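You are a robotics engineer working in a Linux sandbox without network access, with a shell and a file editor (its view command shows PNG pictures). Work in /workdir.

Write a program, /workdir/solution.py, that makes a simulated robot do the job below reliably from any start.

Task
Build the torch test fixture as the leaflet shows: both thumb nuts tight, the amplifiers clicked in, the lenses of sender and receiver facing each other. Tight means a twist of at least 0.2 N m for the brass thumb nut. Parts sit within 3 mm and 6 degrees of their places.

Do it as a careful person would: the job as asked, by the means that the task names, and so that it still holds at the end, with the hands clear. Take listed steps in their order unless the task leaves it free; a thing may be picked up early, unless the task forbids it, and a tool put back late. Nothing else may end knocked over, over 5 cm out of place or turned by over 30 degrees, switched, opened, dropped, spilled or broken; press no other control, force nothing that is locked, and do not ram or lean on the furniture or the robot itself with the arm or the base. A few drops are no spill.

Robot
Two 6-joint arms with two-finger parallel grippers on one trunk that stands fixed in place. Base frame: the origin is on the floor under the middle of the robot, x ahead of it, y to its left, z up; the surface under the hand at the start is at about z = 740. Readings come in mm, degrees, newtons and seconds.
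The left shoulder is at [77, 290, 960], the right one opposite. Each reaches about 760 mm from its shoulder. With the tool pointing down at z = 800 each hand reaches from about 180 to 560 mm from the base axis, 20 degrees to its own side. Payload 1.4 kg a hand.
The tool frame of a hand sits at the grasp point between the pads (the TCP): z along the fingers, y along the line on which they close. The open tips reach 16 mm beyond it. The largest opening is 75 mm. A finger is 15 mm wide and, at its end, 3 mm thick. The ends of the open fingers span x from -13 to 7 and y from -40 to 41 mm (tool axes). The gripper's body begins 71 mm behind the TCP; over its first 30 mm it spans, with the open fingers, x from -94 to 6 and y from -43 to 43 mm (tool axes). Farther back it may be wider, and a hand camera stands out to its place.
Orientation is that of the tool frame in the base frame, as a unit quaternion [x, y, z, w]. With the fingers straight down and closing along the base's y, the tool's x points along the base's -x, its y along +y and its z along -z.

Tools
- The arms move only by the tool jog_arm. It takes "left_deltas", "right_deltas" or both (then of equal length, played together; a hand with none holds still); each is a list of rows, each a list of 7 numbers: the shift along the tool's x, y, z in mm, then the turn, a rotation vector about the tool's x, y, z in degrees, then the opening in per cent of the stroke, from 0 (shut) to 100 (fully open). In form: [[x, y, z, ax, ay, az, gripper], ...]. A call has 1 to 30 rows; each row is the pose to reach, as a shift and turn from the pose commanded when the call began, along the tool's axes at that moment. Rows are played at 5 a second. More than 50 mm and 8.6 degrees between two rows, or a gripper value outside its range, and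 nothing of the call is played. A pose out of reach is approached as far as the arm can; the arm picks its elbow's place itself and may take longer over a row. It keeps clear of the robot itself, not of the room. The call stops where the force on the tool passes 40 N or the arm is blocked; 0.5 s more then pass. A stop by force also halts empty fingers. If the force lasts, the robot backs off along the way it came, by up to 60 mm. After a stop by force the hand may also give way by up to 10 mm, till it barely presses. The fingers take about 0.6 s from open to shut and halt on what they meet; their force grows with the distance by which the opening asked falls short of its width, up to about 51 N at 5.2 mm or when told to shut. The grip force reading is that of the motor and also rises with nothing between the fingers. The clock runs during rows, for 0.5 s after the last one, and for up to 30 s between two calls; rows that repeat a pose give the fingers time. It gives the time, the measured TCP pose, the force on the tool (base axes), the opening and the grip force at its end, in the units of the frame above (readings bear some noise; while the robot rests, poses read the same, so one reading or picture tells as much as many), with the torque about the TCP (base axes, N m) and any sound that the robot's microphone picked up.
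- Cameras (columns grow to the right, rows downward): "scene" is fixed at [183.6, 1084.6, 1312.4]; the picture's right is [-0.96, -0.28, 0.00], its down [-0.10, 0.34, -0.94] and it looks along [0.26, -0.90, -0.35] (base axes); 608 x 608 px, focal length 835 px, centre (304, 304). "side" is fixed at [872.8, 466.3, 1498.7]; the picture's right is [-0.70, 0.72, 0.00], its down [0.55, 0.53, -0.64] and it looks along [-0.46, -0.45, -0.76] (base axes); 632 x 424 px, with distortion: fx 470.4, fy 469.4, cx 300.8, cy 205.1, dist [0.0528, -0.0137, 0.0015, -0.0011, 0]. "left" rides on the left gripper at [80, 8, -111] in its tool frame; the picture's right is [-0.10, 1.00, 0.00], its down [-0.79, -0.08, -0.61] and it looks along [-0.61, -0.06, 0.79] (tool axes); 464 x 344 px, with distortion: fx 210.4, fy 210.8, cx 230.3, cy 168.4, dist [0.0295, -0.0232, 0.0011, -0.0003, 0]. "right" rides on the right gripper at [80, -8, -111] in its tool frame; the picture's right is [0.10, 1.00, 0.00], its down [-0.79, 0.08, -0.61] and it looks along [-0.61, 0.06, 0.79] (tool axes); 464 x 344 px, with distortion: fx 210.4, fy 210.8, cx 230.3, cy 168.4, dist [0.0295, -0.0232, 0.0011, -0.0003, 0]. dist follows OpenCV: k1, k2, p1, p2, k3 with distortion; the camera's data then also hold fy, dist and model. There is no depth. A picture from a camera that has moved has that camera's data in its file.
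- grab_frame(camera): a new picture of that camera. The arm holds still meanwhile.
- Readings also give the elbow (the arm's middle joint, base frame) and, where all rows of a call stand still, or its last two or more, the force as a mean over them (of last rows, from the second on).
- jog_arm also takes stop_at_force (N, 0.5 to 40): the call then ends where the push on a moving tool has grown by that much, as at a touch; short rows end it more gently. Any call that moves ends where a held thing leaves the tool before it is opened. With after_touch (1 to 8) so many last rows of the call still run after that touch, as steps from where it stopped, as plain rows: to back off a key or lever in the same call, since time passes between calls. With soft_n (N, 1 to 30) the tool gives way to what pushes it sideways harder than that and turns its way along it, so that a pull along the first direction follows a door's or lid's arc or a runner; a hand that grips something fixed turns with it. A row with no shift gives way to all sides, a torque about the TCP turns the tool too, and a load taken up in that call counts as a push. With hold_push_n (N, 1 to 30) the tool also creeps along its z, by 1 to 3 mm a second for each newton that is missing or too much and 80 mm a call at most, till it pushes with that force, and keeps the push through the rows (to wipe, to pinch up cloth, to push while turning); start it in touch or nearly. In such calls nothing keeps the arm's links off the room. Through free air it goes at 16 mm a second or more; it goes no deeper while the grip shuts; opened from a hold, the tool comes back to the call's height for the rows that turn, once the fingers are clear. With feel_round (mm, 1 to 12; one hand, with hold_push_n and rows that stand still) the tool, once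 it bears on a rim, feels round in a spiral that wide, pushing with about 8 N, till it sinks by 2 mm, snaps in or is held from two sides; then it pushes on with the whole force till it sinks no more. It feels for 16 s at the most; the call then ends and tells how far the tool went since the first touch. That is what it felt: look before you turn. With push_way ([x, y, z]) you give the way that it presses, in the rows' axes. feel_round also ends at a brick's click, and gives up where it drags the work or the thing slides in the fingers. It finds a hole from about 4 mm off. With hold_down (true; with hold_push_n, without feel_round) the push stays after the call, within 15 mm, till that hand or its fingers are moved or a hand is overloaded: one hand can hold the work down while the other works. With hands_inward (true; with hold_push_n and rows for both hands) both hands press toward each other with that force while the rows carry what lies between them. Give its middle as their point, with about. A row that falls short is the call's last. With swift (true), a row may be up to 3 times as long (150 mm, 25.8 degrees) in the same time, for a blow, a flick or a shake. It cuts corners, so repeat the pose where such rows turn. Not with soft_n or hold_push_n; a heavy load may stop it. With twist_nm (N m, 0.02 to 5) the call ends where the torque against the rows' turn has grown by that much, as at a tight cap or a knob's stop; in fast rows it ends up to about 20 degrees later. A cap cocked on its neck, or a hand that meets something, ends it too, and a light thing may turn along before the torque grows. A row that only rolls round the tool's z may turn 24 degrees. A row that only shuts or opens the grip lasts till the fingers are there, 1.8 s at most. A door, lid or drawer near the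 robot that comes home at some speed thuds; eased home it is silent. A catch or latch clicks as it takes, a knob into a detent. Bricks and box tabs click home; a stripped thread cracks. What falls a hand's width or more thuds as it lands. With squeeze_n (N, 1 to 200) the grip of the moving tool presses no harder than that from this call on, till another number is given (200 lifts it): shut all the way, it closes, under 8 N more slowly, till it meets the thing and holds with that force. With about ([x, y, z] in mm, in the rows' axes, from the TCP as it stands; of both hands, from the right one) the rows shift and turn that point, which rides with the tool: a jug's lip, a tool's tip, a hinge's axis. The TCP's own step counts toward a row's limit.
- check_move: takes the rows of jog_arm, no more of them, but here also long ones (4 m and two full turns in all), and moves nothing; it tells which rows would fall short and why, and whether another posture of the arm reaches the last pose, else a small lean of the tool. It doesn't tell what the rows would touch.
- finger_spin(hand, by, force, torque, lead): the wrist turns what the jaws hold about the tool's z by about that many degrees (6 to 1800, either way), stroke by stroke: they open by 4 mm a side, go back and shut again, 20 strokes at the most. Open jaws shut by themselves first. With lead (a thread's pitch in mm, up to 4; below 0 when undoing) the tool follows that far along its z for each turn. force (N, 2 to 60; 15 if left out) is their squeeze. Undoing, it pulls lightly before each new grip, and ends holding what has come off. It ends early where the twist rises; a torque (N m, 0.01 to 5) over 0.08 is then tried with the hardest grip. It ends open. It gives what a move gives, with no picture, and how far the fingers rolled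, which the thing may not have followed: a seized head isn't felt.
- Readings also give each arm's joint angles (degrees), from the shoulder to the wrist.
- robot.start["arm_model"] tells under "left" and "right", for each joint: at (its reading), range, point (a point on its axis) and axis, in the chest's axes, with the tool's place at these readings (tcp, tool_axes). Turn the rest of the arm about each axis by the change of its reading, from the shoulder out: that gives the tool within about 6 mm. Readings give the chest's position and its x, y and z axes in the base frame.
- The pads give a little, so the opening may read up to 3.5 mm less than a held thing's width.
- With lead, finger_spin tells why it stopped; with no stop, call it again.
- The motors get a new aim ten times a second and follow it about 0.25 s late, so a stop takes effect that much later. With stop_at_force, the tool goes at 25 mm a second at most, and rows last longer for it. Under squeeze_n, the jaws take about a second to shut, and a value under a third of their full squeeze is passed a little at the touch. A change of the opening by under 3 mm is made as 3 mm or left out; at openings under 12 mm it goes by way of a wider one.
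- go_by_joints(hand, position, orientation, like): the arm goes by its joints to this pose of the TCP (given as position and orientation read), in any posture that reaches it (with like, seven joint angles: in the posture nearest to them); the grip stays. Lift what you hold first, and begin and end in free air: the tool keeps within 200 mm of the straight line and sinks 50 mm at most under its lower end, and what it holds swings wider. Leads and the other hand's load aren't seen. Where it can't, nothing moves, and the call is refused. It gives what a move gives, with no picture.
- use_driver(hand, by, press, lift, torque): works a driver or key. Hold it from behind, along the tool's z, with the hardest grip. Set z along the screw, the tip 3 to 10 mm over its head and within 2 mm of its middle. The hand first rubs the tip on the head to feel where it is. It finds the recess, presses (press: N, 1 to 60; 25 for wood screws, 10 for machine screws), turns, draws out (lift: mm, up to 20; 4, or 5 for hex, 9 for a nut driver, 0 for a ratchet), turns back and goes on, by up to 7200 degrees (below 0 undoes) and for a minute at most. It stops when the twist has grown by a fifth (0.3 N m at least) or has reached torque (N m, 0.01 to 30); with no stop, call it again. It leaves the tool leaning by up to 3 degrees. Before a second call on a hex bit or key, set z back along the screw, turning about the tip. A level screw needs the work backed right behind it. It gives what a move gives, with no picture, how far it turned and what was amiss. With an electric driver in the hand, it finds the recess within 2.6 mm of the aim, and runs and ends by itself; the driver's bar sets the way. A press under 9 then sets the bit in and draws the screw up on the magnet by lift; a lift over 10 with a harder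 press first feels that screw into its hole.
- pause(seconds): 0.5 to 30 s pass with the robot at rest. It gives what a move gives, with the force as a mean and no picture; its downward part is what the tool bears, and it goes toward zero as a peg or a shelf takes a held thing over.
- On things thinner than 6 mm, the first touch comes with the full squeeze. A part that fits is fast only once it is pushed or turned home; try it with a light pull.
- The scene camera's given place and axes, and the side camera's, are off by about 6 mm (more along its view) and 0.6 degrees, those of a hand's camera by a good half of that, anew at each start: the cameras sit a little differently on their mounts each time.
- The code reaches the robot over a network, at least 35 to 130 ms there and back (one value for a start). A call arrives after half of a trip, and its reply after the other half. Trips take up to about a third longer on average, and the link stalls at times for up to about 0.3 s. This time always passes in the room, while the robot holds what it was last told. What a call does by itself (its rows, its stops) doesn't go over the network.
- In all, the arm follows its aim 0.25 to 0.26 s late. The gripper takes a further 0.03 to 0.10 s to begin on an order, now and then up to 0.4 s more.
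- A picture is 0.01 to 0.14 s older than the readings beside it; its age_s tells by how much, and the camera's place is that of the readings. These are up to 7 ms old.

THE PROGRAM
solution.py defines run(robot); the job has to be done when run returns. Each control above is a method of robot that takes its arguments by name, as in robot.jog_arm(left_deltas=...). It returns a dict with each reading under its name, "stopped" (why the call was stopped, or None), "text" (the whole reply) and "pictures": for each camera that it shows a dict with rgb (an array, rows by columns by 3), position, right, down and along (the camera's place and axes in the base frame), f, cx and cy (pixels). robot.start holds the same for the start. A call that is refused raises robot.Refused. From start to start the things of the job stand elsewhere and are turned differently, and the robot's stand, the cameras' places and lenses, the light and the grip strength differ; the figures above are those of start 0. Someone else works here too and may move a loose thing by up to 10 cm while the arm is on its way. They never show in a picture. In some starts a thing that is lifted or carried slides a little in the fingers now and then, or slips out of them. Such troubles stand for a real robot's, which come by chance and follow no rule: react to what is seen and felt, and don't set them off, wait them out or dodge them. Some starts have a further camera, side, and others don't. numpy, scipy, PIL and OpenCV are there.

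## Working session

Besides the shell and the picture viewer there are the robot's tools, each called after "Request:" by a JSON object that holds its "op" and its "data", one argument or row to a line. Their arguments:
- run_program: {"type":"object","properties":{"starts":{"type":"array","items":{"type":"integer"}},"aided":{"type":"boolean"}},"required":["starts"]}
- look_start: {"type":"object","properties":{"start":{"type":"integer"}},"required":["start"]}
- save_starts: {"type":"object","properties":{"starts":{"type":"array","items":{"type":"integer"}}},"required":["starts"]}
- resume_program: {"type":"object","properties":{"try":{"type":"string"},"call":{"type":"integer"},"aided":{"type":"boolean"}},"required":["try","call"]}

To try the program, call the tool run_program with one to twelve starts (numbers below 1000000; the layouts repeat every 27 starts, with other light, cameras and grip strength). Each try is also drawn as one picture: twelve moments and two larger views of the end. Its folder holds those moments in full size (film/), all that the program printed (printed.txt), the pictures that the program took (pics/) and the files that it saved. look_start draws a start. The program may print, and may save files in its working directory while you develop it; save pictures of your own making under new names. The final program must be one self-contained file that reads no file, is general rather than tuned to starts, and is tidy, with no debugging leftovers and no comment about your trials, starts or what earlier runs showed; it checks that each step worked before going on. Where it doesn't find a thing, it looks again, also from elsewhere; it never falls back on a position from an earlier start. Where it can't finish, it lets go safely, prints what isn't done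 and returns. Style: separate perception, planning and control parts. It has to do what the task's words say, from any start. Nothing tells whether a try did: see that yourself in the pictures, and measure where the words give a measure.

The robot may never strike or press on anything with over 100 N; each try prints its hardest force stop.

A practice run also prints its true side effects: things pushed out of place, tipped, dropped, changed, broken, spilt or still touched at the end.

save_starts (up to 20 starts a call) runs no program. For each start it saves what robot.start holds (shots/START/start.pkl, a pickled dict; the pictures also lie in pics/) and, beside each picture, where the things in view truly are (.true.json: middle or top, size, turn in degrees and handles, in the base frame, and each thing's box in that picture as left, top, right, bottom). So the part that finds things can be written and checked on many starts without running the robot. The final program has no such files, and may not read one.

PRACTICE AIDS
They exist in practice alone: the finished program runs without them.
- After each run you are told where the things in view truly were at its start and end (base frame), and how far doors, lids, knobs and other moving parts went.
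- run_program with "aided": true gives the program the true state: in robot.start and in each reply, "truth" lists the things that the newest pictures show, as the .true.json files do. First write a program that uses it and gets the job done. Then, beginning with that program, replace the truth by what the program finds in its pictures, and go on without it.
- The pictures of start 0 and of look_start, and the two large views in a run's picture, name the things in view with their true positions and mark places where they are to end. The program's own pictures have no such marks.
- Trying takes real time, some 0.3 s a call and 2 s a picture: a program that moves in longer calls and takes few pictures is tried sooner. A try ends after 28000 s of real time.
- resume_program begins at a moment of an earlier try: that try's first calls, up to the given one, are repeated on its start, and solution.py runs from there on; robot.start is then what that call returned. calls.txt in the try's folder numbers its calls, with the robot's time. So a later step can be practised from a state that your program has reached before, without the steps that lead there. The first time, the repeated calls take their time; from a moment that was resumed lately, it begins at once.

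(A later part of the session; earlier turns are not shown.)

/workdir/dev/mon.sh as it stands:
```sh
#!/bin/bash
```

```bash
cd /workdir && cat src/d_vision.py
```

```text
# ----------------------------------------------------------------------------
# Perception: pictures and the edges of known solids in them
# ----------------------------------------------------------------------------
SWELL, CREASE_CONTRAST = 0.35, np.array([0, 0, 0, 0.58])


class View:
    """A picture with its lens and the camera's pose (x right, y down, z along)."""

    def __init__(self, picture, balance=np.ones(3)):
        self.raw = np.asarray(picture["rgb"])[..., :3]
        self.height, self.width = self.raw.shape[:2]
        self.focal = np.array([picture["f"], picture.get("fy", picture["f"])], float)
        self.middle = np.array([picture["cx"], picture["cy"]], float)
        self.lens = np.array(picture.get("dist", np.zeros(5)), float)
        self.given = pose(picture["position"], Rotation.from_matrix(
            np.stack([picture["right"], picture["down"], picture["along"]], 1)).as_matrix())
        self.pose, self.doubt, self.located = self.given, doubt_of(0.01, 0.01), False
        self.camera, self.posture = None, None
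        self.free = np.ones((self.height, self.width), np.uint8)
        self.set_balance(balance)

    def set_balance(self, balance):
        self.balance = balance
        balanced = self.raw.astype(np.float32) * balance.astype(np.float32)
        self.image = cv2.GaussianBlur(balanced, (0, 0), 0.5)
        self.light = cv2.GaussianBlur((balanced / 128) ** 2.2, (0, 0), 0.5)

    def taken_as_exact(self):
        exact = copy.copy(self)
        exact.doubt = doubt_of(0.005, 0.002)
        return exact

    @property
    def eye(self):
        return self.pose[:3, 3]

    def depth(self, points):
        return (points - self.eye) @ self.pose[:3, 2]

    def project(self, points):
        local = (np.asarray(points, float) - self.eye) @ self.pose[:3, :3]
        depth = np.maximum(local[..., 2], 1e-3)
        x, y = np.clip(local[..., 0] / depth, -9, 9), np.clip(local[..., 1] / depth, -9, 9)
        k1, k2, p1, p2, k3 = self.lens
        r2 = np.minimum(x * x + y * y, 2.2)
        radial = 1 + r2 * (k1 + r2 * (k2 + r2 * k3))
        bent = np.stack([x * radial + 2 * p1 * x * y + p2 * (r2 + 2 * x * x),
                         y * radial + 2 * p2 * x * y + p1 * (r2 + 2 * y * y)], -1)
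        return bent * self.focal + self.middle

    def rays(self, pixels):
        matrix = np.array([[self.focal[0], 0, self.middle[0]], [0, self.focal[1], self.middle[1]], [0, 0, 1]])
        flat = cv2.undistortPoints(np.asarray(pixels, float).reshape(-1, 1, 2), matrix, self.lens)[:, 0]
        return unit(np.c_[flat, np.ones(len(flat))]) @ self.pose[:3, :3].T

    def on_level(self, pixels, height):
        rays = self.rays(pixels)
        return self.eye + rays * ((height - self.eye[2]) / np.minimum(rays[:, 2], -1e-3))[:, None]

    def shows(self, pixels, border=2):
        """Whether pixels lie in the picture and clear of the camera's own gripper."""
        u, v = np.round(pixels[..., 0]).astype(int), np.round(pixels[..., 1]).astype(int)
        inside = (u >= border) & (v >= border) & (u < self.width - border) & (v < self.height - border)
        return inside & (self.free[np.clip(v, 0, self.height - 1), np.clip(u, 0, self.width - 1)] > 0)

    def sample(self, pixels, image=None):
        image = self.image if image is None else image
        flat = pixels.reshape(-1, 2).astype(np.float32)
        padded = np.zeros((len(flat) // 1024 + 1, 1024, 2), np.float32)
        padded.reshape(-1, 2)[:len(flat)] = flat
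        values = cv2.remap(image, padded, None, cv2.INTER_LINEAR, borderMode=cv2.BORDER_REPLICATE)
        return values.reshape((-1,) + image.shape[2:])[:len(flat)].reshape(pixels.shape[:-1] + image.shape[2:])


@dataclass
class Edges:
    """Points on a shape's outline, with the colour step that each should show in the picture."""
    points: np.ndarray
    across: np.ndarray
    contrast: np.ndarray
    found: np.ndarray = None
    weight: np.ndarray = None

    def __len__(self):
        return len(self.points)

    def moved(self, t):
        return replace(self, points=apply(t, self.points), across=self.across @ t[:3, :3].T)


def visible_edges(view, shape, others=None, spacing=3.0, creases=False):
    """The edges of shape that the view shows, given the other solids round it."""
    scene = shape if others is None else shape + others
    points, tangents, owner = shape.outline(view.eye, spacing / view.focal[0], creases)
    keep = view.shows(view.project(points)) & (view.depth(points) > 30)
    points, tangents, owner = points[keep], tangents[keep], owner[keep]
    rays, distance = unit(points - view.eye), np.linalg.norm(points - view.eye, axis=1)
    side = unit(np.cross(rays, tangents))
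    step = side * 0.35 / view.focal[0]
    depth, index = scene.cast(view.eye, unit(np.r_[rays - step, rays + step]))
    depth, index = depth.reshape(2, -1), index.reshape(2, -1)
    slack = 1.0 + distance * 0.01
    own = (index == owner) & (np.abs(depth - distance) < 4 * slack)
    flip = own[1] & ~own[0]
    side[flip] *= -1
    beyond_index, beyond_depth = np.where(flip, index[0], index[1]), np.where(flip, depth[0], depth[1])
    inner = shape.material[owner]
    outer = np.where(beyond_index >= 0, scene.material[beyond_index], MATERIAL["room"])
    keep = (own[0] != own[1]) & (beyond_depth > distance - slack) & (CONTRAST[inner, outer].any(1))
    contrast = np.where(keep[:, None], CONTRAST[inner, outer], CREASE_CONTRAST)
    keep |= creases & own[0] & own[1] & (shape.half[owner, 2] > 1)
    return Edges(points[keep], side[keep], contrast[keep])


def edge_normals(view, edges):
    """The edges' pixels, their outward normals there, and the pixel shift along these per mm in space."""
    pixels = view.project(edges.points)
    local = view.project(edges.points[:, None] + np.eye(3) * 0.1) - pixels[:, None]
    tangent = np.einsum("nij,ni->nj", local, np.cross(edges.across, unit(edges.points - view.eye)))
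    normal = unit(tangent[:, ::-1] * [1, -1])
    normal *= np.sign(np.einsum("nij,ni,nj->n", local, edges.across, normal))[:, None]
    return pixels, normal, np.einsum("nij,nj->ni", local, normal) * 10


def edge_profiles(view, edges, pixels, normal, reach):
    """How strongly the expected colour step shows at each half pixel along the normals; 1 is a clear edge."""
    offsets = np.arange(-reach - 1, reach + 1.01, 0.5)
    line = pixels[:, None] + normal[:, None] * offsets[:, None]
    sideways = (normal[:, ::-1] * [1, -1])[:, None]
    colours = sum(view.sample(line + s * sideways, view.light) for s in (-1, 0, 1)) / 3
    step = colours[:, :-3] - colours[:, 3:]
    slope = np.where(edges.contrast[:, 3:] > 0, np.linalg.norm(step, axis=2) * edges.contrast[:, 3:],
                     np.einsum("nkc,nc->nk", step, edges.contrast[:, :3]))
    level = colours.mean((1, 2))[:, None] + 0.1
    clear = view.shows(line, 0)
    return (offsets[:-3] + offsets[3:]) / 2, slope / level / 0.26 * (clear[:, :-3] & clear[:, 3:])


def peaks_of(slope):
    inner = slope[:, 1:-1]
    return inner * ((inner >= slope[:, :-2]) & (inner > slope[:, 2:]) & (np.minimum(slope[:, :-2], slope[:, 2:]) > 0))


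def match_edges(view, edges, reach):
    """Look for each edge within reach pixels of where it should be."""
    pixels, normal, _ = edge_normals(view, edges)
    offsets, slope = edge_profiles(view, edges, pixels, normal, reach)
    strength = peaks_of(slope)
    best = np.argmax(np.sqrt(strength) * np.exp(-0.5 * (offsets[1:-1] / reach) ** 2), 1)
    rows = np.arange(len(edges))
    before, top, after = (slope[rows, best + k] for k in range(3))
    fine = 0.25 * (after - before) / np.maximum(2 * top - before - after, 1e-6)
    edges.found = pixels + normal * (offsets[best + 1] + np.clip(fine, -0.25, 0.25))[:, None]
    edges.weight = np.clip((strength[rows, best] - 0.15) / 0.85, 0, 1)
    return edges


def edge_jacobian(edges, gradient, centre):
    return np.c_[gradient, np.radians(np.cross(edges.points - centre, gradient))]


def edge_equations(view, edges, centre, scale):
    """Normal equations for the twist (mm, degrees about centre) that takes the edges to where they were found.

    Blur and shadow make an outline look a little fat or thin all round, which is allowed for."""
    pixels, normal, gradient = edge_normals(view, edges)
    error = np.sum((edges.found - pixels) * normal, 1)
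    weight = edges.weight / (1 + (error / scale) ** 2) ** 2
    columns = np.c_[edge_jacobian(edges, gradient, centre), error]
    swelling = weight @ columns
    products = columns.T * weight @ columns - np.outer(swelling, swelling) / (weight.sum() + (scale / SWELL) ** 2)
    return products[:6, :6] / scale ** 2, products[:6, 6] / scale ** 2, weight


@dataclass
class Fit:
    """A pose found in pictures, what the edges tell about it, and how many of those expected were seen."""
    pose: np.ndarray
    information: np.ndarray
    seen: float
    expected: int

    @property
    def share(self):
        return self.seen / (self.expected + 5)

    @property
    def merit(self):
        return self.seen - 0.25 * self.expected


def align(views, shape, guess, doubt, others=None, reaches=(6, 4, 2.5, 1.5), start=None, spacing=3.0, creases=False):
    """Move a shape from its guessed pose until its edges lie on those in the views.

    Each view may be off by its own doubt, so each gets a slack of its own."""
    current, trust = guess if start is None else start, np.linalg.inv(doubt)
    slack = np.zeros((len(views), 6))
    levers = [carry_over(guess[:3, 3] - view.eye) for view in views]
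    give = [lever @ view.doubt @ lever.T for lever, view in zip(levers, views)]
    for reach in reaches:
        places = [nudged(current, s) for s in slack]
        edges = [visible_edges(view, shape.at(place), others, spacing, creases) for view, place in zip(views, places)]
        matched = [match_edges(view, e, reach).moved(inverse(place)) for view, e, place in zip(views, edges, places)]
        for _ in range(2):
            terms, seen = [], 0.0
            for view, edges, s, g in zip(views, matched, slack, give):
                place = nudged(current, s)
                matrix, vector, weight = edge_equations(view, edges.moved(place), place[:3, 3], 0.45 + 0.33 * reach)
                softened = np.linalg.inv(np.eye(6) + matrix @ g)
                terms.append((softened @ matrix, softened @ (vector + matrix @ s)))
                seen += weight.sum()
            information = sum(matrix for matrix, _ in terms)
            step = np.linalg.solve(information + trust,
                                   sum(vector for _, vector in terms) - trust @ twist_between(guess, current))
            slack = np.array([g @ (vector - matrix @ step) for g, (matrix, vector) in zip(give, terms)])
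            current = nudged(current, step)
    return Fit(current, information, seen, sum(map(len, matched)))


def search(view, shape, guess, doubt, others, reach, keep=3):
    """A few promising poses to start from, for a shape that may lie up to reach pixels off."""
    edges = visible_edges(view, shape.at(guess), others, 7.0)
    if len(edges) < 10:
        return [guess]
    pixels, normal, gradient = edge_normals(view, edges)
    offsets, slope = edge_profiles(view, edges, pixels, normal, reach)
    strength = np.clip(peaks_of(slope), 0, 1).astype(np.float32)
    jacobian, root = edge_jacobian(edges, gradient, guess[:3, 3]), np.linalg.cholesky(doubt)
    random, rows = np.random.default_rng(0), np.arange(len(edges))
    best = np.zeros((1, 6))
    for scatter, blur, count in ((1.2, 3.0, 3000), (0.3, 1.8, 1200), (0.12, 1.0, 1200)):
        smooth = cv2.GaussianBlur(strength, (0, 1), 2 * blur) * 5 * blur
        draws = best[np.arange(count) % len(best)] + scatter * random.normal(size=(count, 6))
        columns = np.round((draws @ root.T @ jacobian.T - offsets[1]) * 2).astype(int)
        inside = (columns >= 0) & (columns < smooth.shape[1])
        score = np.sum(np.minimum(smooth, 1)[rows, columns * inside] * inside, 1) - 0.5 * np.sum(draws ** 2, 1)
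        best = draws[np.argsort(-score)[:24]]
    return [nudged(guess, root @ draw) for draw in best[::len(best) // keep]]


def locate_camera(view, landmarks, others, doubt):
    """Where the camera stands, from the landmarks in its picture; the fit's pose is the camera's."""
    origin = pose(view.eye)
    shape, exact = landmarks.at(inverse(origin)), view.taken_as_exact()
    blur = view.focal[0] * (np.sqrt(np.trace(doubt[:3, :3])) / 250 + np.radians(np.sqrt(np.trace(doubt[3:, 3:]))))
    starts = search(exact, shape, origin, doubt, others, min(int(2.2 * blur), 45)) if blur > 3.5 else [origin]
    fit = max((align([exact], shape, origin, doubt, others, (5, 3, 1.5), start, 4.0) for start in starts),
              key=lambda f: f.seen)
    return replace(fit, pose=origin @ inverse(fit.pose) @ view.pose)


def silhouette(view, centres, radii, margin):
    """The pixels that the hull of some balls covers, grown by a margin in mm."""
    angle = np.radians(np.arange(0, 360, 45))
    ring = np.c_[np.cos(angle), np.sin(angle)] @ view.pose[:3, :2].T
    points = (centres[:, None] + ring * (radii + margin)[:, None, None]).reshape(-1, 3)
    pixels = view.project(points[view.depth(points) > 25])
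    mask = np.zeros((view.height, view.width), np.uint8)
    if len(pixels) > 2:
        cv2.fillConvexPoly(mask, cv2.convexHull(np.round(pixels * 16).astype(np.int32)), 255, cv2.LINE_AA, 4)
    return mask


def mat_balance(view, scene):
    """The gains that make the mat a neutral grey in this camera, or None if too little of it shows."""
    pixels = np.mgrid[4:view.width:8, 4:view.height:8].reshape(2, -1).T.astype(float)
    index = scene.cast(view.eye, view.rays(pixels))[1]
    on_mat = pixels[(index >= 0) & (scene.material[index] == MATERIAL["mat"]) & view.shows(pixels)]
    return 110 / np.median(view.sample(on_mat, view.raw), 0) if len(on_mat) > 60 else None


TIP_BLUR = np.array([0.3, 0.0, 2.4])  # the thin, rounded tips look this much shorter than they are


def find_mount(hand, views, mount, opening):
    """Where a hand's camera truly sits in the tool's frame, from the fingertips that all its pictures show."""
    view = copy.copy(views[0])
    view.pose = mount
    backdrop = np.percentile([v.raw.mean(2) for v in views], 70, axis=0).astype(np.float32)
    balls, slopes, shifts = gripper_balls(hand, opening), [], []
    for finger in (0, 1):
        tip = (PIECES == finger) & (balls[:, 2] > -25)
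        apex = balls[tip][3]
        u, v = np.round(view.project(apex)).astype(int)
        template = 255 - silhouette(view, balls[tip], RADII[tip], 0.3)[v - 8:v + 20, u - 12:u + 12].astype(np.float32)
        match = cv2.matchTemplate(backdrop[v - 24:v + 36, u - 28:u + 28], template, cv2.TM_CCOEFF_NORMED)
        _, quality, _, best = cv2.minMaxLoc(cv2.resize(match, None, fx=8, fy=8, interpolation=cv2.INTER_CUBIC))
        if quality < 0.6:
            return None
        shifts.append((np.array(best) + 0.5) / 8 - 16.5)
        slopes.append((view.project(apex - np.eye(3)) - view.project(apex)).T)
    return shifted(mount, np.linalg.lstsq(np.concatenate(slopes), np.concatenate(shifts), rcond=None)[0] - TIP_BLUR)
```

```bash
cd /workdir && cat src/e_find.py; cat dev/log1.py; cat dev/cs.py; cat dev/cfg.py
```

```text
# ----------------------------------------------------------------------------
# Perception: finding the parts and the leaflet
# ----------------------------------------------------------------------------
TINTS = dict(red=(7, 9, 0.42), orange=(21, 11, 0.38), brass=(42, 12, 0.33), yellow=(58, 14, 0.2),
             green=(114, 32, 0.14), blue=(222, 18, 0.22))  # hue, its spread, least saturation
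PALLORS = dict(glass=(45, 0.06), steel=(91, 0.06), white=(121, 0.25))  # window in pixels, least brightness over the mat
FLOORS = [MATERIAL[name] for name in ("table", "mat", "base", "cradle", "room")]
CLEAR_LEAD, SURE_BELIEF, FAIR_BELIEF, LEAST_BELIEF = 10.0, 1.02, 0.82, 0.62
BENCH_AREA = np.array([(-250.0, -420.0), (230.0, 410.0)])


def ramp(values, zero, one):
    return np.clip((values - zero) / (one - zero), -1, 1)


def backdrop_of(view, scene):
    """The material that the known things put at each pixel."""
    pixels = np.mgrid[0:view.height:2, 0:view.width:2][::-1] + 0.5
    index = scene.cast(view.eye, view.rays(pixels.reshape(2, -1).T))[1].reshape(pixels.shape[1:])
    return np.kron(np.where(index < 0, MATERIAL["room"], scene.material[index]), np.ones((2, 2), int))[
           :view.height, :view.width]


def excess(values, mask, window, unit_size):
    """By how much values exceed their median nearby, within a mask."""
    if not mask.any():
        return values * 0
    level = (values - np.median(values[mask])) / unit_size + 128
    return (level - cv2.medianBlur(np.where(mask, np.clip(level, 0, 255), 128).astype(np.uint8), window)) * unit_size


def likeness(view, backdrop, material):
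    """How much each pixel looks like a material, from -1 to 1; 0 where the view cannot tell."""
    image = cv2.GaussianBlur(view.image, (0, 0), 0.6) + 1
    hue, saturation, value = cv2.split(cv2.cvtColor(image, cv2.COLOR_RGB2HSV))
    if material in TINTS:
        middle, spread, least = TINTS[material]
        like = np.minimum(ramp(np.abs((hue - middle + 180) % 360 - 180), spread, 0.6 * spread),
                          ramp(saturation, least, 1.25 * least))
    elif material == "plate":
        like = ramp(value, 90, 75)
    else:
        mat, table = (cv2.erode(np.uint8(backdrop == MATERIAL[name]) * view.free, np.ones((3, 3))) > 0
                      for name in ("mat", "table"))
        blueness = cv2.GaussianBlur(np.log(image[..., 2] / image[..., 0]), (0, 0), 1.0)
        window, least = PALLORS[material]
        like = (mat * ramp(excess(np.log(value), mat, window, 0.005), least, least + 0.08)
                + table * ramp(excess(blueness, table, 121, 0.002), 0.022, 0.045)) * (saturation < 0.25) * (value > 90)
        like = np.maximum(like, -0.3) if material == "steel" else like
    alike = [MATERIAL[name] for name in (material, "paper") + ("cloth",) * (material in ("red", "blue"))]
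    mute = np.isin(backdrop, alike) | (like < 0) & ~np.isin(backdrop, FLOORS) | (view.free == 0)
    return np.where(mute, 0, like).astype(np.float32)


def sharpest(views, point, count):
    """The views that show a point largest."""
    showing = [view for view in views if view.shows(view.project(point), 6) and view.depth(point) > 40]
    return sorted(showing, key=lambda view: np.linalg.norm(point - view.eye) / view.focal[0])[:count]


def ground_near(scene, centre, reach):
    """A function that gives the height of the known things under points within reach of a centre."""
    firm = scene[~np.isin(scene.material, [MATERIAL[name] for name in ("room", "paper", "cloth")])]
    steps = np.arange(-reach, reach + 2, 2.0)
    rays = unit(np.stack(np.meshgrid(steps, steps, [-1e5], indexing="ij"), -1).reshape(-1, 3))
    heights = TABLE_TOP + np.maximum(1e5 + firm.cast(np.r_[centre[:2], TABLE_TOP + 1e5], rays)[0] * rays[:, 2], 0)

    def height(points):
        cells = np.clip(np.round((points[..., :2] - centre[:2] + reach) / 2), 0, len(steps) - 1).astype(int)
        return heights[cells[..., 0] * len(steps) + cells[..., 1]]
    return height


def dropped(kind, poses, height):
    """The poses raised or lowered until the part touches what is under it."""
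    points = apply(poses, kind.shape.skin(5) * 0.97)
    rise = np.max(height(points) - points[..., 2], -1) + 0.03 * np.max(poses[:, None, 2, 3] - points[..., 2], -1)
    return shifted(poses, np.outer(rise, EZ))


def label_contrast(views, place):
    """How much better an amplifier's two lines of print match the hands' views as it stands than upside down."""
    grid = np.mgrid[7:8, -18:18.1:1, -10:10.1:1][:, 0].transpose(1, 2, 0)
    ink = sum((np.abs(grid[..., 1]) < half) & (np.abs(grid[..., 2] - z) < 2.3) for half, z in ((15.5, 6), (9, -1.8)))
    pattern = ink - ink[:, ::-1] - (ink - ink[:, ::-1]).mean(0)
    total = 0.0
    for view in views:
        facing = unit(apply(inverse(place), view.eye))[0]
        pixels = view.project(apply(place, grid * (np.sign(facing), 1, 1)))
        if view.camera in HANDS and abs(facing) > 0.35 and view.shows(pixels).all():
            total -= np.clip(np.sum(pattern * np.log(view.sample(pixels).mean(2))) / np.sum(pattern ** 2), -0.1, 0.1)
    return total


def righted(kind, place):
    """The level pose nearest to a given one."""
    axis, steepest = place[:3, 2], place[:3, np.argmax(np.abs(place[2, :3]))]
    lying = kind.is_round and abs(axis[2]) < 0.7
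    righting = swing(axis, axis * (1, 1, 0)) if lying else swing(steepest * np.sign(steepest[2]), EZ)
    return pose(place[:3, 3], righting @ place[:3, :3])


def levelled(kind, place, scene):
    """The pose near a given one in which a part rests level on flat ground; None if there is none."""
    level = righted(kind, place)
    ground = ground_near(scene, place[:3, 3], kind.radius + 4)(apply(level, np.r_[[np.zeros(3)], 0.85 * kind.skin]))
    rise, lean = ground.max() - kind.shape.at(level).lowest(), np.linalg.norm(twist_between(place, level))
    return shifted(level, rise * EZ) if ground[0] > ground.max() - 0.5 and abs(rise) < 8 and lean < 12 else None


def resting_fit(kind, views, place, others, seated=False):
    """A fit near a pose: level on the ground or in a seat, unless the views clearly show the part leaning."""
    free = align(views, kind.shape, place, doubt_of(2, 5), others, (4, 2.5, 1.5))
    level = righted(kind, place) if seated else levelled(kind, place, others)
    if level is None:
        return free
    doubt = doubt_of((1, 1, 2.5) if seated else (2, 2, 0.1), (0.1, 0.1, 5))
    flat = align(views, kind.shape, level, doubt, others, (4, 2.5, 1.5))
    return flat if flat.merit > free.merit - 0.12 * free.seen - 3 else free


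def best_look_alike(kind, views, place, others, favour=0.0, seated=False):
    """The best fit among a favoured pose and those that are easily mistaken for it, and its lead over the next."""
    rivals = place @ kind.look_alikes
    if len(rivals) > 3:
        rivals = sorted(rivals, key=lambda p: -align(views, kind.shape, p, doubt_of(0.5, 1), others, [1.5]).merit)[:3]
    fits = [resting_fit(kind, views, p, others, seated) for p in [place, *rivals]]
    has_label = kind is AMPLIFIER and not seated
    merits = [fit.merit + (200 * label_contrast(views, fit.pose) if has_label else 0) for fit in fits]
    merits[0] += favour
    return fits[np.argmax(merits)], np.diff(np.sort(merits + [-np.inf]))[-1]


@dataclass
class Sighting:
    """A fit, the views it rests on, how convincing it is, and its lead over poses that look alike."""
    fit: Fit
    views: list
    belief: float
    lead: float


class Finder:
    """Searches views for a kind of part among the things that are known."""

    def __init__(self, views, scene, kind):
        self.views, self.scene, self.kind = views, scene, kind
        self.materials = [kind.colour] + ["steel"] * (kind is GAUGE)
        self.maps = {}
        for view in views:
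            backdrop = backdrop_of(view, scene)
            self.maps.update({(view, name): likeness(view, backdrop, name) for name in self.materials})

    def support(self, views, material, points):
        """How well the views agree that there is a material at each point."""
        votes = np.array([view.sample(pixels, self.maps[view, material]) * view.shows(pixels) * (view.depth(points) > 40)
                          for view, pixels in ((view, view.project(points)) for view in views)])
        return votes.sum(0) / (np.abs(votes).sum(0) + 0.7)

    def proposals(self, area, count):
        """The likeliest places in an area, from patches of the part's colour that stand out from their surroundings."""
        levels = [749.0, 757.0, 768.0, 782.0, 800.0] + [830.0] * (self.kind is GAUGE)
        grid = np.stack(np.meshgrid(np.arange(*area[:, 0], 4.0), np.arange(*area[:, 1], 4.0), levels, indexing="ij"), -1)
        support = self.support(self.views, self.kind.colour, grid)
        size = np.median(self.kind.shape.half[self.kind.shape.material == MATERIAL[self.kind.colour]][0]) / 4
        merit = cv2.GaussianBlur(support, (0, 0), 0.45 * size)
        merit -= 0.6 * cv2.morphologyEx(merit + 1, cv2.MORPH_OPEN, np.ones((int(4 * size) + 7,) * 2))
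        points = []
        while len(points) < count and merit.max() > -0.25:
            points.append(grid[np.unravel_index(np.argmax(merit), merit.shape)])
            merit[np.linalg.norm((grid - points[-1])[..., :2], axis=-1) < 0.6 * self.kind.radius + 8] = -np.inf
        return points

    def colour_score(self, views, poses):
        """How well each pose puts the part's surface on its colour, and the air round it off that colour."""
        scores = []
        for material in self.materials:
            solids = self.kind.shape[self.kind.shape.material == MATERIAL[material]]
            inside, outside = (self.support(views, material, apply(poses, solids.grown(by).skin())) for by in (-1.5, 5))
            scores.append(inside.mean(1) - 0.3 * np.maximum(outside, 0).mean(1))
        return np.average(scores, 0, [1, 0.5][:len(scores)])

    def belief(self, views, fit):
        """How convincing a fit is by its colours and edges; 1 is good, and the pale parts are allowed for."""
        return self.colour_score(views, fit.pose[None])[0] + fit.share + 0.25 * (self.kind in (POST, GAUGE))

    def rough_poses(self, views, point):
        """For each way that the part can rest, the pose near a point that best matches the colours."""
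        kind, random = self.kind, np.random.default_rng(0)
        height = ground_near(self.scene, point, 1.6 * kind.radius + 16)
        found = []
        for rest in kind.rests[:1] if len(kind.look_alikes) > 3 else kind.rests:
            best = np.zeros((1, 5))
            for count, scatter in ((420, (*[2 + 0.2 * kind.radius] * 2, 9, 9, 200)), (200, (2.5, 2.5, 6, 6, 10)),
                                   (200, (1.3, 1.3, 4, 4, 5))):
                draws = best[np.arange(count) % len(best)] + scatter * random.normal(size=(count, 5))
                draws[::2, 2:4] = 0
                rotations = turn(draws[:, 2:] * (1, 1, 0)) @ about(2, draws[:, 4]) @ rest
                poses = dropped(kind, pose(point + draws[:, :3] * (1, 1, 0) - rotations @ kind.patch, rotations), height)
                scores = self.colour_score(views, poses) - 0.00017 * kind.radius * np.linalg.norm(draws[:, 2:4], axis=1)
                best = draws[np.argsort(-scores)[:10]]
            found.append((scores.max(), poses[np.argmax(scores)]))
        top = max(score for score, _ in found)
        return [place for score, place in found if score > max(top - 0.25, 0)]

    def examine(self, point):
        """The best sighting of the part near a point; None if there is nothing like it."""
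        views = sharpest(self.views, point, 6)
        fits = [align(views, self.kind.shape, place, doubt_of(3, 120 / self.kind.radius), self.scene, (6, 4, 2.5, 1.5))
                for place in (self.rough_poses(views, point) if views else [])]
        return self.examine_pose(views, max(fits, key=lambda fit: fit.merit).pose) if fits else None

    def examine_pose(self, views, place):
        fit, lead = best_look_alike(self.kind, views, place, self.scene)
        return Sighting(fit, views, self.belief(views, fit), lead)

    def search(self, area, count=4):
        """Sightings of the part in an area, the most convincing first."""
        sightings = []
        if self.kind is PLATE:
            sightings.append(self.examine_pose(sharpest(self.views, PLATE_ON_CRADLES[:3, 3], 6), PLATE_ON_CRADLES))
        for point in [] if sightings and sightings[0].fit.share > 0.5 else self.proposals(area, count):
            sightings += filter(None, [self.examine(point)])
            if sightings and sightings[-1].belief > 1.3:
                break
        return sorted(sightings, key=lambda sighting: -sighting.belief)


def leaflet_pose(x, yaw):
    return pose((x, 0, TABLE_TOP), about(2, yaw) @ about(1, LEAFLET_LEAN))


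def find_leaflet(views):
    """The leaflet behind the mat, as the leaning plane on which the views show the same print."""
    def agreement(place, step):
        across = np.arange(-400, 401, step)
        grid = apply(place, np.stack(np.meshgrid([0], across, np.arange(15, 200, step)), -1).reshape(-1, 3))
        details = []
        for view, grey in zip(views, greys):
            pixels = view.project(grid).reshape(len(across), -1, 2)
            facing = unit(view.eye - grid) @ place[:3, 0] < -0.3
            shown = np.uint8(view.shows(pixels) & (facing & (view.depth(grid) > 60)).reshape(len(across), -1))
            patch = view.sample(pixels, grey)
            detail = np.clip(cv2.GaussianBlur(patch, (0, 0), 0.8) - cv2.GaussianBlur(patch, (0, 0), 2.5), -0.08, 0.08)
            details.append(detail * cv2.erode(shown, np.ones((5, 5))))
        columns = np.sum(np.sum(details, 0) ** 2 - np.sum(np.square(details), 0), 1) * step ** 2
        return across, columns

    greys = [cv2.GaussianBlur(np.log(view.image.mean(2) + 5), (0, 0), 1.2) for view in views]
    best = np.array([180.0, 0.0])
    for step, xs, yaws in ((8.0, range(-80, 81, 8), range(-20, 21, 4)), (4.0, range(-9, 10, 3), range(-3, 4))):
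        best = max(best + list(itertools.product(xs, yaws)), key=lambda c: agreement(leaflet_pose(*c), step)[1].sum())
    across, columns = agreement(leaflet_pose(*best), 4.0)
    printed = np.convolve(np.minimum(columns, 0.3 * np.percentile(columns, 85)), np.ones(int(LEAFLET_WIDTH / 4) - 10), "same")
    middle = np.mean(across[printed > 0.97 * printed.max()])
    return box(4, middle, 12, LEAFLET_WIDTH + 20, 0, LEAFLET_HEIGHT, "paper").at(leaflet_pose(*best))
import pickle,time,traceback
np.set_printoptions(precision=1,suppress=True,linewidth=250)
LOG=open('log.txt','w',buffering=1)
MAXTROUBLE,MAXT,SEATS,SKIP_AFTER,CASES=8,3000,None,None,True
class G: w0=time.time(); inrobot=0; inpic=0; npic=0; troubles=0; t=0; calls=0; truth=[]; F=None; job=None; pics=0; keep=[]
def fmt(a):
    if isinstance(a,(float,np.floating)): return f'{a:.2f}'.rstrip('0').rstrip('.')
    if isinstance(a,np.ndarray): return '['+' '.join(f'{x:.1f}' if abs(x)<99 else f'{x:.0f}' for x in a.ravel())+']'
    if isinstance(a,(list,tuple)): return '('+' '.join(map(fmt,a))+')'
    return str(a)
def log(*a): print(*map(fmt,a),file=LOG)
def clocks(): return f'| wall {time.time()-G.w0:.0f} cpu {time.process_time():.0f} rob {G.inrobot:.0f} pic {G.inpic:.0f}/{G.npic}'
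def nm(k): return k.name.split()[-1][:4]
def tr(kind,place):
    T=[t for t in G.truth if t['name']==kind.name]
    if not T or G.F is None or place is None: return ''
    c=apply(place,(3*('beam' in kind.name),0,0)); t=min(T,key=lambda t:np.linalg.norm(np.array(t['centre'])-G.F-c))
    return 'TRUE'+fmt(np.array(t['centre'])-G.F-c)+f" t{t['tilt']}/{angle_between(place[:3,2],EZ):.0f} y{t['yaw']:.0f}"
class Spy:
    def __init__(s,r):
        s.r=r; s.start=r.start; s.Refused=r.Refused; G.truth=r.start.get('truth') or []
        pl=[t for t in G.truth if t['name']=='nest plate']
        if pl and G.F is None: G.F=np.array([pl[0]['centre'][0]+150,pl[0]['centre'][1],0])
    def __getattr__(s,n):
        def f(**k):
            G.calls+=1; w=time.time(); r=getattr(s.r,n)(**k); w=time.time()-w; G.inrobot+=w*(n!='grab_frame'); G.inpic+=w*(n=='grab_frame'); G.npic+=n=='grab_frame'; G.t=r.get('time_s',G.t); G.last=r
            if r.get('truth'): G.truth=r['truth']+[t for t in G.truth if t['name'] not in {u['name'] for u in r['truth']}]
            if r.get('heard'): log('   heard',r['heard'],G.t)
            if r.get('stopped'): log('   STOP',r['stopped'][:150],G.t,'call',G.calls)
            return r
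        return f
def wrap(cls,name,after=None,before=None):
    holder=cls if isinstance(cls,dict) else cls.__dict__; raw=holder[name]; static=isinstance(raw,staticmethod); f=raw.__func__ if static else raw
    def g(*a,**k):
        pre=before(*a,**k) if before else None
        r=f(*a,**k)
        if after:
            try: after(r,pre,*a,**k)
            except Exception: log('LOGERR',name,traceback.format_exc()[-300:])
        return r
    if isinstance(cls,dict): cls[name]=g
    else: setattr(cls,name,staticmethod(g) if static else g)
def vdump(v): return dict(png=cv2.imencode('.png',v.raw)[1],free=cv2.imencode('.png',v.free)[1],**{k:getattr(v,k) for k in('focal','middle','lens','pose','given','doubt','camera','located','balance','height','width','posture')})
def bdump(B): return dict(base=B.base,obstacles=[[getattr(o,f) for f in Shape.FIELDS] for o in B.obstacles],parts=[(p.kind.name,p.pose,p.lost,bool(p.seat)) for p in B.parts])
def case(tag,views,**extra):
    G.pics+=1
    if CASES or tag=='survey': pickle.dump(dict(views=[vdump(v) for v in views],bench=bdump(G.job.bench),truth=G.truth,F=G.F,t=G.t,arms=[dict(q=a.q,cal=dict(a.calibration.__dict__,records=[]),opening=a.opening) for a in G.job.arms],**extra),open(f'case_{G.pics:03d}_{tag}.pkl','wb'))
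    return G.pics
def stock(r,pre,W):
    for a in W.arms: log(a.hand,'mount',(a.calibration.camera_in_tool-a.calibration.first_mount)[:3,3],'off',a.calibration.values[:6])
    for p in W.bench.parts: log(' ',nm(p.kind),'LOST' if p.lost else (p.position,p.belief,min(p.lead,99),tr(p.kind,p.pose)))
    log('SET UP',G.t,list(W.eyes.fixed),clocks())
wrap(Workplace,'set_up',stock)
wrap(Eyes,'calibrate',lambda r,pre,E,arm,V:log('calibrate',arm.hand,r,''.join(str(int(v.located)) for v in V),G.t))
wrap(globals(),'find_leaflet',lambda r,pre,V:log('leaflet',r.centre[0],'case',case('survey',V)))
wrap(Workplace,'find',lambda r,pre,W,p,*a:log(' FIND',nm(p.kind),r,p.position if r else '',G.t),lambda W,p,*a:log(' find..',nm(p.kind)))
def sighted(r,pre,E,p,V):
    n=case('sight_'+nm(p.kind),V,index=E.bench.parts.index(p),result=r and r.fit.pose)
    if r is None: return log('  sight none')
    s,a=p.kind.offset(p.pose,r.fit.pose); log(f'  sight#{n}',nm(p.kind),''.join(v.camera[0].upper() if v.located else v.camera[0] for v in V),'b',r.belief,'sh',r.fit.share,'lead',round(min(r.lead,99)),'moved',s,round(a),tr(p.kind,r.fit.pose))
wrap(Eyes,'sight',sighted)
def held(r,pre,E,arm,V):
    n=case('held_'+nm(arm.held.kind),V,index=E.bench.parts.index(arm.held),in_hand=arm.in_hand,mount=arm.calibration.camera_in_tool,result=r)
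    log(f'  held#{n}',int(V[0].located),'unseen' if r is None else twist_between(arm.in_hand,r),tr(arm.held.kind,arm.tool@(arm.in_hand if r is None else r)))
wrap(Eyes,'sight_held',held)
wrap(Bench,'move_base',lambda r,pre,B,b:log('  BASE',twist_between(pose(),b)))
wrap(Job,'work_on',None,lambda J,s:log('==',nm(s.kind),np.array(s.centre[:2]),'t',round(G.t),'call',G.calls,clocks()))
wrap(Job,'inspect',None,lambda J:log('== inspect t',round(G.t)))
wrap(Job,'recover',None,lambda J:log(' recover',G.t))
wrap(Hands,'hover_over',lambda r,pre,H,p,s:log(' pick',r.arm.hand,p.position,'cost',r.cost,'tilt',round(tilt_of(r.tool)),'w',r.width))
wrap(Hands,'close_in',lambda r,pre,arm,tool:log('  at grasp',arm.error(tool,PAD_CENTRE)[:3]@tool[:3,:3],arm.error(tool)[3:],'n',G.calls-pre),lambda *a:G.calls)
wrap(Hands,'pick',lambda r,pre,*a:log('  holding',r.opening,G.last.get(r.hand+'_finger_force')))
wrap(Hands,'carry',lambda r,pre,H,arm,home,h:log(' carried',r,'to',home[:3,3],'tilt',round(tilt_of(arm.tool)),'over',arm.held.position[2]-home[2,3]-h))
def trimmed(r,pre,arm,target,point=np.zeros(3),**k): G.trim=(arm.error(target,point),G.calls-pre)
wrap(Arm,'trim',trimmed,lambda *a,**k:G.calls)
wrap(Hands,'peck',lambda r,pre,arm,entry,mouth:log('  peck',int(r),'trim',G.trim[0][[0,1,5]],G.trim[1],'down',G.down,'end',arm.error(entry,mouth),'sag',arm.sag[3:]))
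wrap(Arm,'work_down',None,lambda arm,way,f,pt,*a:setattr(G,'down',apply(arm.tool,pt)[2]))
wrap(Hands,'sink',lambda r,pre,arm,seat,entry,mouth:log('  sink',int(r),arm.error(entry,mouth),'of',seat.travel,'n',G.calls-pre),lambda *a:G.calls)
wrap(Hands,'check_seat',lambda r,pre,H,p,s,V:log(' SEATED',nm(p.kind),*p.kind.offset(H.bench.goal(s),p.pose),tr(p.kind,s.pose)))
wrap(globals(),'plan_stroke',lambda r,pre,*a:log(' strokes',r and (r[0].hand,r[2],'tilt',round(tilt_of(r[1])))))
def let_go(arm,opening): G.end=(arm.moment.copy(),arm.opening,arm.tool,(arm.aim-arm.q) if arm.aim is not None else None)
wrap(Arm,'let_go',None,let_go)
wrap(Hands,'stroke',lambda r,pre,H,arm,nut,sweep,pace:log('  stroke',round(r[0]),int(r[1]),'e0',getattr(G,'e0',None),'mz',round(G.end[0][2],2),'op',G.end[1],'z',nut.position[2],round(G.t)))
wrap(Hands,'swing_back',lambda r,pre,arm,tool,c,a:setattr(G,'e0',(arm.error(tool,PAD_CENTRE)[:3]@tool[:3,:3],G.calls-pre)),lambda *a:G.calls)
_glide=Arm.glide
def glide(arm,corners,*a,**k):
    q0=arm.q
    try: _glide(arm,corners,*a,**k)
    except Stopped as e:
        log('   glide',str(e)[:30],arm.hand,'from',q0,'to',np.array(corners[-1]),'at',arm.q,traceback.extract_stack()[-2].name,traceback.extract_stack()[-3].name); raise
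Arm.glide=glide
_wd=Arm.work_down
def wd(arm,way,force,point,*a,**k):
    _wd(arm,way,force,point,*a,**k)
    if force>8.5:
        t=None
        if G.truth:
            G.spy.grab_frame(camera=arm.hand); t=tr(arm.held.kind,arm.held.pose)
        log('   press',force,'z',apply(arm.tool,point)[2],'F',np.array(G.last[arm.hand+'_contact_force']) if arm.hand+'_contact_force' in G.last else '',t)
Arm.work_down=wd
_choose=Job.work_on
def work_on(J,seat):
    G.tries=getattr(G,'tries',{}); G.tries[seat]=G.tries.get(seat,0)+1
    if SKIP_AFTER and G.tries[seat]>SKIP_AFTER:
        log('SKIPPING',nm(seat.kind)); gone=[seat]
        for s in J.seats:
            if s.host in gone: gone.append(s)
        for arm in J.arms:
            if arm.held: J.hands.put_aside(arm)
        J.seats[:]=[s for s in J.seats if s not in gone]; return
    _choose(J,seat)
Job.work_on=work_on
_run=run; _init=Job.__init__
def init(s,r):
    _init(s,r); G.job=s; G.spy=r
    if SEATS is not None: s.seats=[s.seats[i] for i in SEATS]
Job.__init__=init
_print=print
def print(*a,**k):
    _print(*a,**k)
    if k: return
    log('!!',*a,round(G.t))
    G.troubles+=str(a[0]).startswith('Trying')
    if G.troubles>=MAXTROUBLE or G.t>MAXT: raise KeyError('dev cap')
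def run(robot):
    t=time.process_time()
    try: _run(Spy(robot))
    except Exception as e: log(traceback.format_exc()[-900:] if 'dev cap' not in str(e) else 'CAP'); _print('CRASH' if 'dev cap' not in str(e) else 'CAP')
    log('END',G.t,'calls',G.calls,clocks())
"""load saved cases"""
from load import *
import glob,re
KINDS={k.name:k for k in STOCK}
def mkview(d):
    v=View.__new__(View); d=dict(d); v.raw=cv2.imdecode(d.pop('png'),-1); fr=cv2.imdecode(d.pop('free'),-1); v.__dict__.update(d); v.free=fr; v.set_balance(v.balance); return v
def load_case(path):
    c=pickle.load(open(path,'rb')); c['views']=[mkview(d) for d in c['views']]; B=Bench(); b=c['bench']; B.base=b['base']; B.obstacles=[Shape(*o) for o in b['obstacles']]
    seats=leaflet_steps()
    for p,(n,po,lost,seat) in zip(B.parts,b['parts']):
        p.pose,p.lost=po,lost
        if seat: p.seat=min((s for s in seats if s.kind is p.kind),key=lambda s:np.linalg.norm(np.array(s.centre)-p.position))
    c['bench']=B; c['part']=B.parts[c['index']] if 'index' in c else None; return c
def cpath(run,n): return glob.glob(f'/workdir/runs/{run}/case_{n:03d}_*.pkl')[0]
def true_of(c,kind,place):
    T=[t for t in c['truth'] if t['name']==kind.name]
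    if not T: return None
    p=apply(place,(3*('beam' in kind.name),0,0)); t=min(T,key=lambda t:np.linalg.norm(np.array(t['centre'])-c['F']-p)); return np.array(t['centre'])-c['F']-p,t
def crop(v,shape,others,s=5,half=45,extra=None):
    E=visible_edges(v,shape,others); im=overlay(v,E,s)
    if extra is not None: im=overlay(v,visible_edges(v,extra,others),s,(0,255,255),im)
    u=v.project(shape.centre.mean(0)); x0,y0=np.clip(u-half,0,[v.width-2*half,v.height-2*half]).astype(int)
    return im[y0*s:(y0+2*half)*s,x0*s:(x0+2*half)*s]
def save(ims,name,cols=4):
    ims=ims+[ims[0]*0]*(-len(ims)%cols); cv2.imwrite('/workdir/v/'+name,np.concatenate([np.concatenate(ims[i:i+cols],1) for i in range(0,len(ims),cols)])[...,::-1])
np.set_printoptions(precision=1,suppress=True,linewidth=200)
def arms_of(c):
    A=[]
    for h,d in zip(HANDS,c['arms']):
        a=Arm.__new__(Arm); a.hand=h; a.q=d['q']; a.heading=np.zeros(6); a.opening=d['opening']; a.held=None; a.in_hand=None; a.load=0; a.sag=np.zeros(6); a.grip=a.opening; a.mishaps=[]
        a.calibration=Calibration.__new__(Calibration); a.calibration.__dict__.update(d['cal']); A.append(a)
    A[0].partner,A[1].partner=A[::-1]; return A
def place_of(c):
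    W=Workplace.__new__(Workplace); W.bench=c['bench']; W.arms=arms_of(c); W.keep_out=[]; return W
MAXTROUBLE,MAXT,SEATS,SKIP_AFTER=12,3500,None,6
```

```bash
cd /workdir && for s in 81 82 83 84 85 86 87 88 89 90 91 92; do echo "#### $s"; ls runs/020_start$s | grep -c case_; grep -E '^(!!|SET UP|END|SKIP|CAP)|STOP|glide|BASE|LOGERR' runs/020_start$s/log.txt | grep -v torque | cut -c1-210; done; du -sh runs; df -h /workdir | tail -1; pkill -f mon.sh
```

```text
#### 81
40
SET UP 203.4 (scene side) | wall 382 cpu 61 rob 83 pic 19/26
#### 82
185
SET UP 152.9 (scene side) | wall 349 cpu 55 rob 58 pic 16/21
!! Trying again: the brass thumb nut looks different each time 1038
   STOP stopped in row 28 (right hand): the arm was blocked; the commanded pose is now the measured one 2155.9 call 1115
!! Trying again: stopped in row 28 (right hand): the arm was blocked; the commanded pose is now the measured one 2156
!! Trying again: the setting gauge does not sit in its place 2223
!! Trying again: the barrel holder does not sit in its place 2250
!! Trying again: the barrel holder is nowhere to be seen 2385
!! Trying again: the barrel holder is nowhere to be seen 2510
!! Trying again: the barrel holder is nowhere to be seen 2636
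!! Trying again: the barrel holder is nowhere to be seen 2760
!! Trying again: the barrel holder is nowhere to be seen 2882
SKIPPING hold
!! The fixture is built. 3189
END 3189.4 calls 1713 | wall 3687 cpu 225 rob 2810 pic 343/466
#### 83
102
SET UP 113.9 (scene side) | wall 339 cpu 56 rob 46 pic 13/19
   glide the arm did not arrive right from [64.2 34.8 129 8.1 50.5 -106] to [64.9 42.4 129 0.9 51.5 -105] at [64.4 36.6 129 5.1 50.6 -106] reach set_down
!! Trying again: the arm did not arrive 1280
   STOP stopped in row 5 (right hand): the force on the tool passed its limit at 47 N (the readings are from after the stop); the commanded pose is now the me 1508.9 call 746
   glide stopped in row 5 (right hand): right from [40.8 5.2 159 11.8 20.4 -58.1] to [39.6 14.3 159 4.4 20.9 -60.0] at [41.2 11.1 157 8.2 21.7 -58.5] reach close_in
!! Trying again: stopped in row 5 (right hand): the force on the tool passed its limit at 47 N (the readings are from after the stop); the commanded pose is now the measured one 1509
   glide the arm did not arrive right from [42.4 -1.9 157 21.8 21.7 -57.8] to [32.4 -14.4 161 22.8 11.3 -68.8] at [41.5 -3.5 157 21.8 19.7 -59.6] travel hover_over
!! Trying again: the arm did not arrive 1520
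!! Trying again: no hand can get hold of the fibre amplifier 1533
   glide the arm did not arrive right from [32.4 -14.4 161 22.4 10.7 -69.1] to [33.7 -23.7 161 29.4 11.3 -68.7] at [32.6 -17.0 161 25.5 10.9 -69.2] withdraw back_off
!! Trying again: the arm did not arrive 1541
!! Trying again: no hand can get hold of the fibre amplifier 1544
!! Trying again: no hand can get hold of the fibre amplifier 1548
!! Trying again: no hand can get hold of the fibre amplifier 1551
SKIPPING ampl
!! Trying again: the barrel holder did not stay where it was put down 1743
!! Trying again: the setting gauge does not sit in its place 1916
!! Trying again: the setting gauge does not sit in its place 2012
!! Trying again: the setting gauge does not sit in its place 2120
CAP
END 2119.5 calls 1057 | wall 2683 cpu 185 rob 2065 pic 245/271
#### 84
151
SET UP 114.6 (scene side) | wall 325 cpu 54 rob 45 pic 15/19
!! Trying again: the fibre amplifier does not go in 1511
!! Trying again: the setting gauge does not sit in its place 1784
!! Trying again: the setting gauge does not sit in its place 1893
!! Trying again: the setting gauge does not sit in its place 1975
!! Trying again: the setting gauge does not sit in its place 2353
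!! The fixture is built. 2518
END 2518.2 calls 1331 | wall 3238 cpu 189 rob 2599 pic 263/353
#### 85
52
SET UP 170 (scene side) | wall 354 cpu 59 rob 69 pic 17/22
   STOP stopped in row 16 (left hand): the held thing left the tool; the commanded pose is now the measured one 945.3 call 488
!! Trying again: stopped in row 16 (left hand): the held thing left the tool; the commanded pose is now the measured one 945
   STOP stopped in row 15 (left hand): the held thing left the tool; the commanded pose is now the measured one 973.9 call 502
!! Trying again: stopped in row 15 (left hand): the held thing left the tool; the commanded pose is now the measured one 974
#### 86
46
SET UP 147.6 (scene side) | wall 354 cpu 54 rob 58 pic 16/20
!! Trying again: no hand can get hold of the brass thumb nut 687
!! Trying again: no hand can get hold of the brass thumb nut 690
!! Trying again: no hand can get hold of the brass thumb nut 692
!! Trying again: no hand can get hold of the brass thumb nut 694
!! Trying again: no hand can get hold of the brass thumb nut 696
!! Trying again: no hand can get hold of the brass thumb nut 698
SKIPPING nut
#### 87
26
SET UP 215.7 (scene side) | wall 420 cpu 69 rob 91 pic 18/27
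   glide refused: it found no way there left from [-32.9 19.2 136 36.9 2.8 -9.1] to [-12.2 45.9 75.3 70.8 0.5 1.4] at [-32.9 12.2 133 52.8 2.7 -8.9] travel carry
!! Trying again: refused: it found no way there; nothing moved 341
   glide refused: it found no way there left from [-32.9 12.2 133 52.8 2.7 -8.9] to [-32.9 1.1 122 75.7 2.6 -8.8] at [-32.9 12.2 133 52.8 2.7 -8.9] withdraw back_off
!! Trying again: refused: it found no way there; nothing moved 343
   glide refused: it found no way there left from [-32.9 12.2 133 52.8 2.7 -8.9] to [-32.9 1.1 121 75.7 2.6 -8.8] at [-33.0 20.8 135 45.1 2.6 -9.0] withdraw back_off
!! Trying again: refused: it found no way there; nothing moved 348
!! Trying again: the fingers do not get down to the part 407
!! Trying again: the fingers do not get down to the part 418
   glide refused: it found no way there left from [14.7 13.7 145 29.9 -1.3 15.1] to [28.3 20.4 135 34.3 2.1 -10.0] at [14.7 5.6 140 51.2 -1.3 15.0] travel face
   glide refused: it found no way there left from [14.7 5.6 140 51.2 -1.3 15.0] to [15.0 -6.1 128 75.7 -1.3 15.2] at [14.7 5.6 140 51.3 -1.3 15.0] withdraw back_off
!! Trying again: refused: it found no way there; nothing moved 432
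   glide refused: it found no way there left from [14.7 5.6 140 51.3 -1.3 15.0] to [15.0 -6.1 128 75.8 -1.4 15.2] at [14.7 17.4 144 38.7 -1.4 15.1] withdraw back_off
!! Trying again: refused: it found no way there; nothing moved 434
   glide the arm did not arrive left from [14.7 17.4 144 38.7 -1.4 15.1] to [15.1 -0.9 134 66.6 -1.5 15.4] at [14.8 29.0 141 37.3 -2.6 15.3] withdraw back_off
!! Trying again: the arm did not arrive 438
!! Trying again: refused: it found no way there; nothing moved 438
!! Trying again: refused: it found no way there; nothing moved 438
!! Trying again: refused: it found no way there; nothing moved 438
!! Trying again: refused: it found no way there; nothing moved 438
CAP
END 438.5 calls 264 | wall 639 cpu 85 rob 254 pic 51/72
#### 88
199
SET UP 523.6 (scene side) | wall 586 cpu 76 rob 231 pic 49/74
   STOP stopped in row 12 (right hand): the force on the tool passed its limit at 40 N (the readings are from after the stop); the commanded pose is now the m 1845.2 call 892
!! Trying again: stopped in row 12 (right hand): the force on the tool passed its limit at 40 N (the readings are from after the stop); the commanded pose is now the measured one 1845
!! Trying again: the setting gauge is nowhere to be seen 2348
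!! Trying again: no hand can get hold of the beam receiver 2782
!! Trying again: no hand can get hold of the beam receiver 2800
!! Trying again: no hand can get hold of the beam receiver 2816
!! Trying again: no hand can get hold of the beam receiver 2831
!! Trying again: no hand can get hold of the beam receiver 2845
!! Trying again: no hand can get hold of the beam receiver 2860
SKIPPING rece
!! Trying again: the setting gauge does not sit in its place 2966
!! Trying again: the setting gauge does not sit in its place 3068
!! Trying again: the setting gauge does not sit in its place 3180
!! Trying again: the setting gauge does not sit in its place 3293
CAP
END 3293.4 calls 1650 | wall 3634 cpu 231 rob 2470 pic 739/443
#### 89
69
SET UP 473 (scene side) | wall 555 cpu 75 rob 211 pic 47/71
#### 90
77
SET UP 164.4 (scene side) | wall 351 cpu 60 rob 64 pic 16/22
!! Trying again: the fingers do not get down to the part 393
   STOP stopped in row 7 (left hand): the held thing left the tool; the commanded pose is now the measured one 805.8 call 418
!! Trying again: stopped in row 7 (left hand): the held thing left the tool; the commanded pose is now the measured one 806
!! Trying again: no hand can get hold of the brass thumb nut 868
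!! Trying again: no hand can get hold of the brass thumb nut 872
!! Trying again: no hand can get hold of the brass thumb nut 874
!! Trying again: no hand can get hold of the brass thumb nut 877
!! Trying again: no hand can get hold of the brass thumb nut 879
!! Trying again: no hand can get hold of the brass thumb nut 882
SKIPPING nut
!! Trying again: the fingers do not get down to the part 1141
!! Trying again: the fingers do not get down to the part 1168
SKIPPING ampl
!! Trying again: the fingers did not close on the setting gauge as they should 1420
#### 91
122
SET UP 156.6 (scene side) | wall 304 cpu 53 rob 59 pic 16/21
!! Trying again: the fingers do not get down to the part 2203
!! The fixture is built. 2383
END 2382.6 calls 1222 | wall 3101 cpu 178 rob 2503 pic 249/320
#### 92
166
SET UP 156.3 (scene side) | wall 373 cpu 59 rob 62 pic 14/20
!! Trying again: the fibre amplifier does not go in 1762
!! Trying again: the fibre amplifier does not go in 2032
!! Trying again: no hand can get hold of the beam sender 2512
!! Trying again: no hand can get hold of the beam sender 2550
!! Trying again: no hand can get hold of the beam sender 2563
!! Trying again: no hand can get hold of the beam sender 2570
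!! Trying again: no hand can get hold of the beam sender 2578
!! Trying again: no hand can get hold of the beam sender 2585
SKIPPING send
!! Trying again: the setting gauge does not sit in its place 2631
!! Trying again: the setting gauge does not sit in its place 2736
!! Trying again: the setting gauge does not sit in its place 2840
!! Trying again: the setting gauge does not sit in its place 2944
CAP
END 2943.9 calls 1490 | wall 3642 cpu 220 rob 2912 pic 301/384
3.2G	runs
/dev/vda        252G  5.6G   76G   7% /
```

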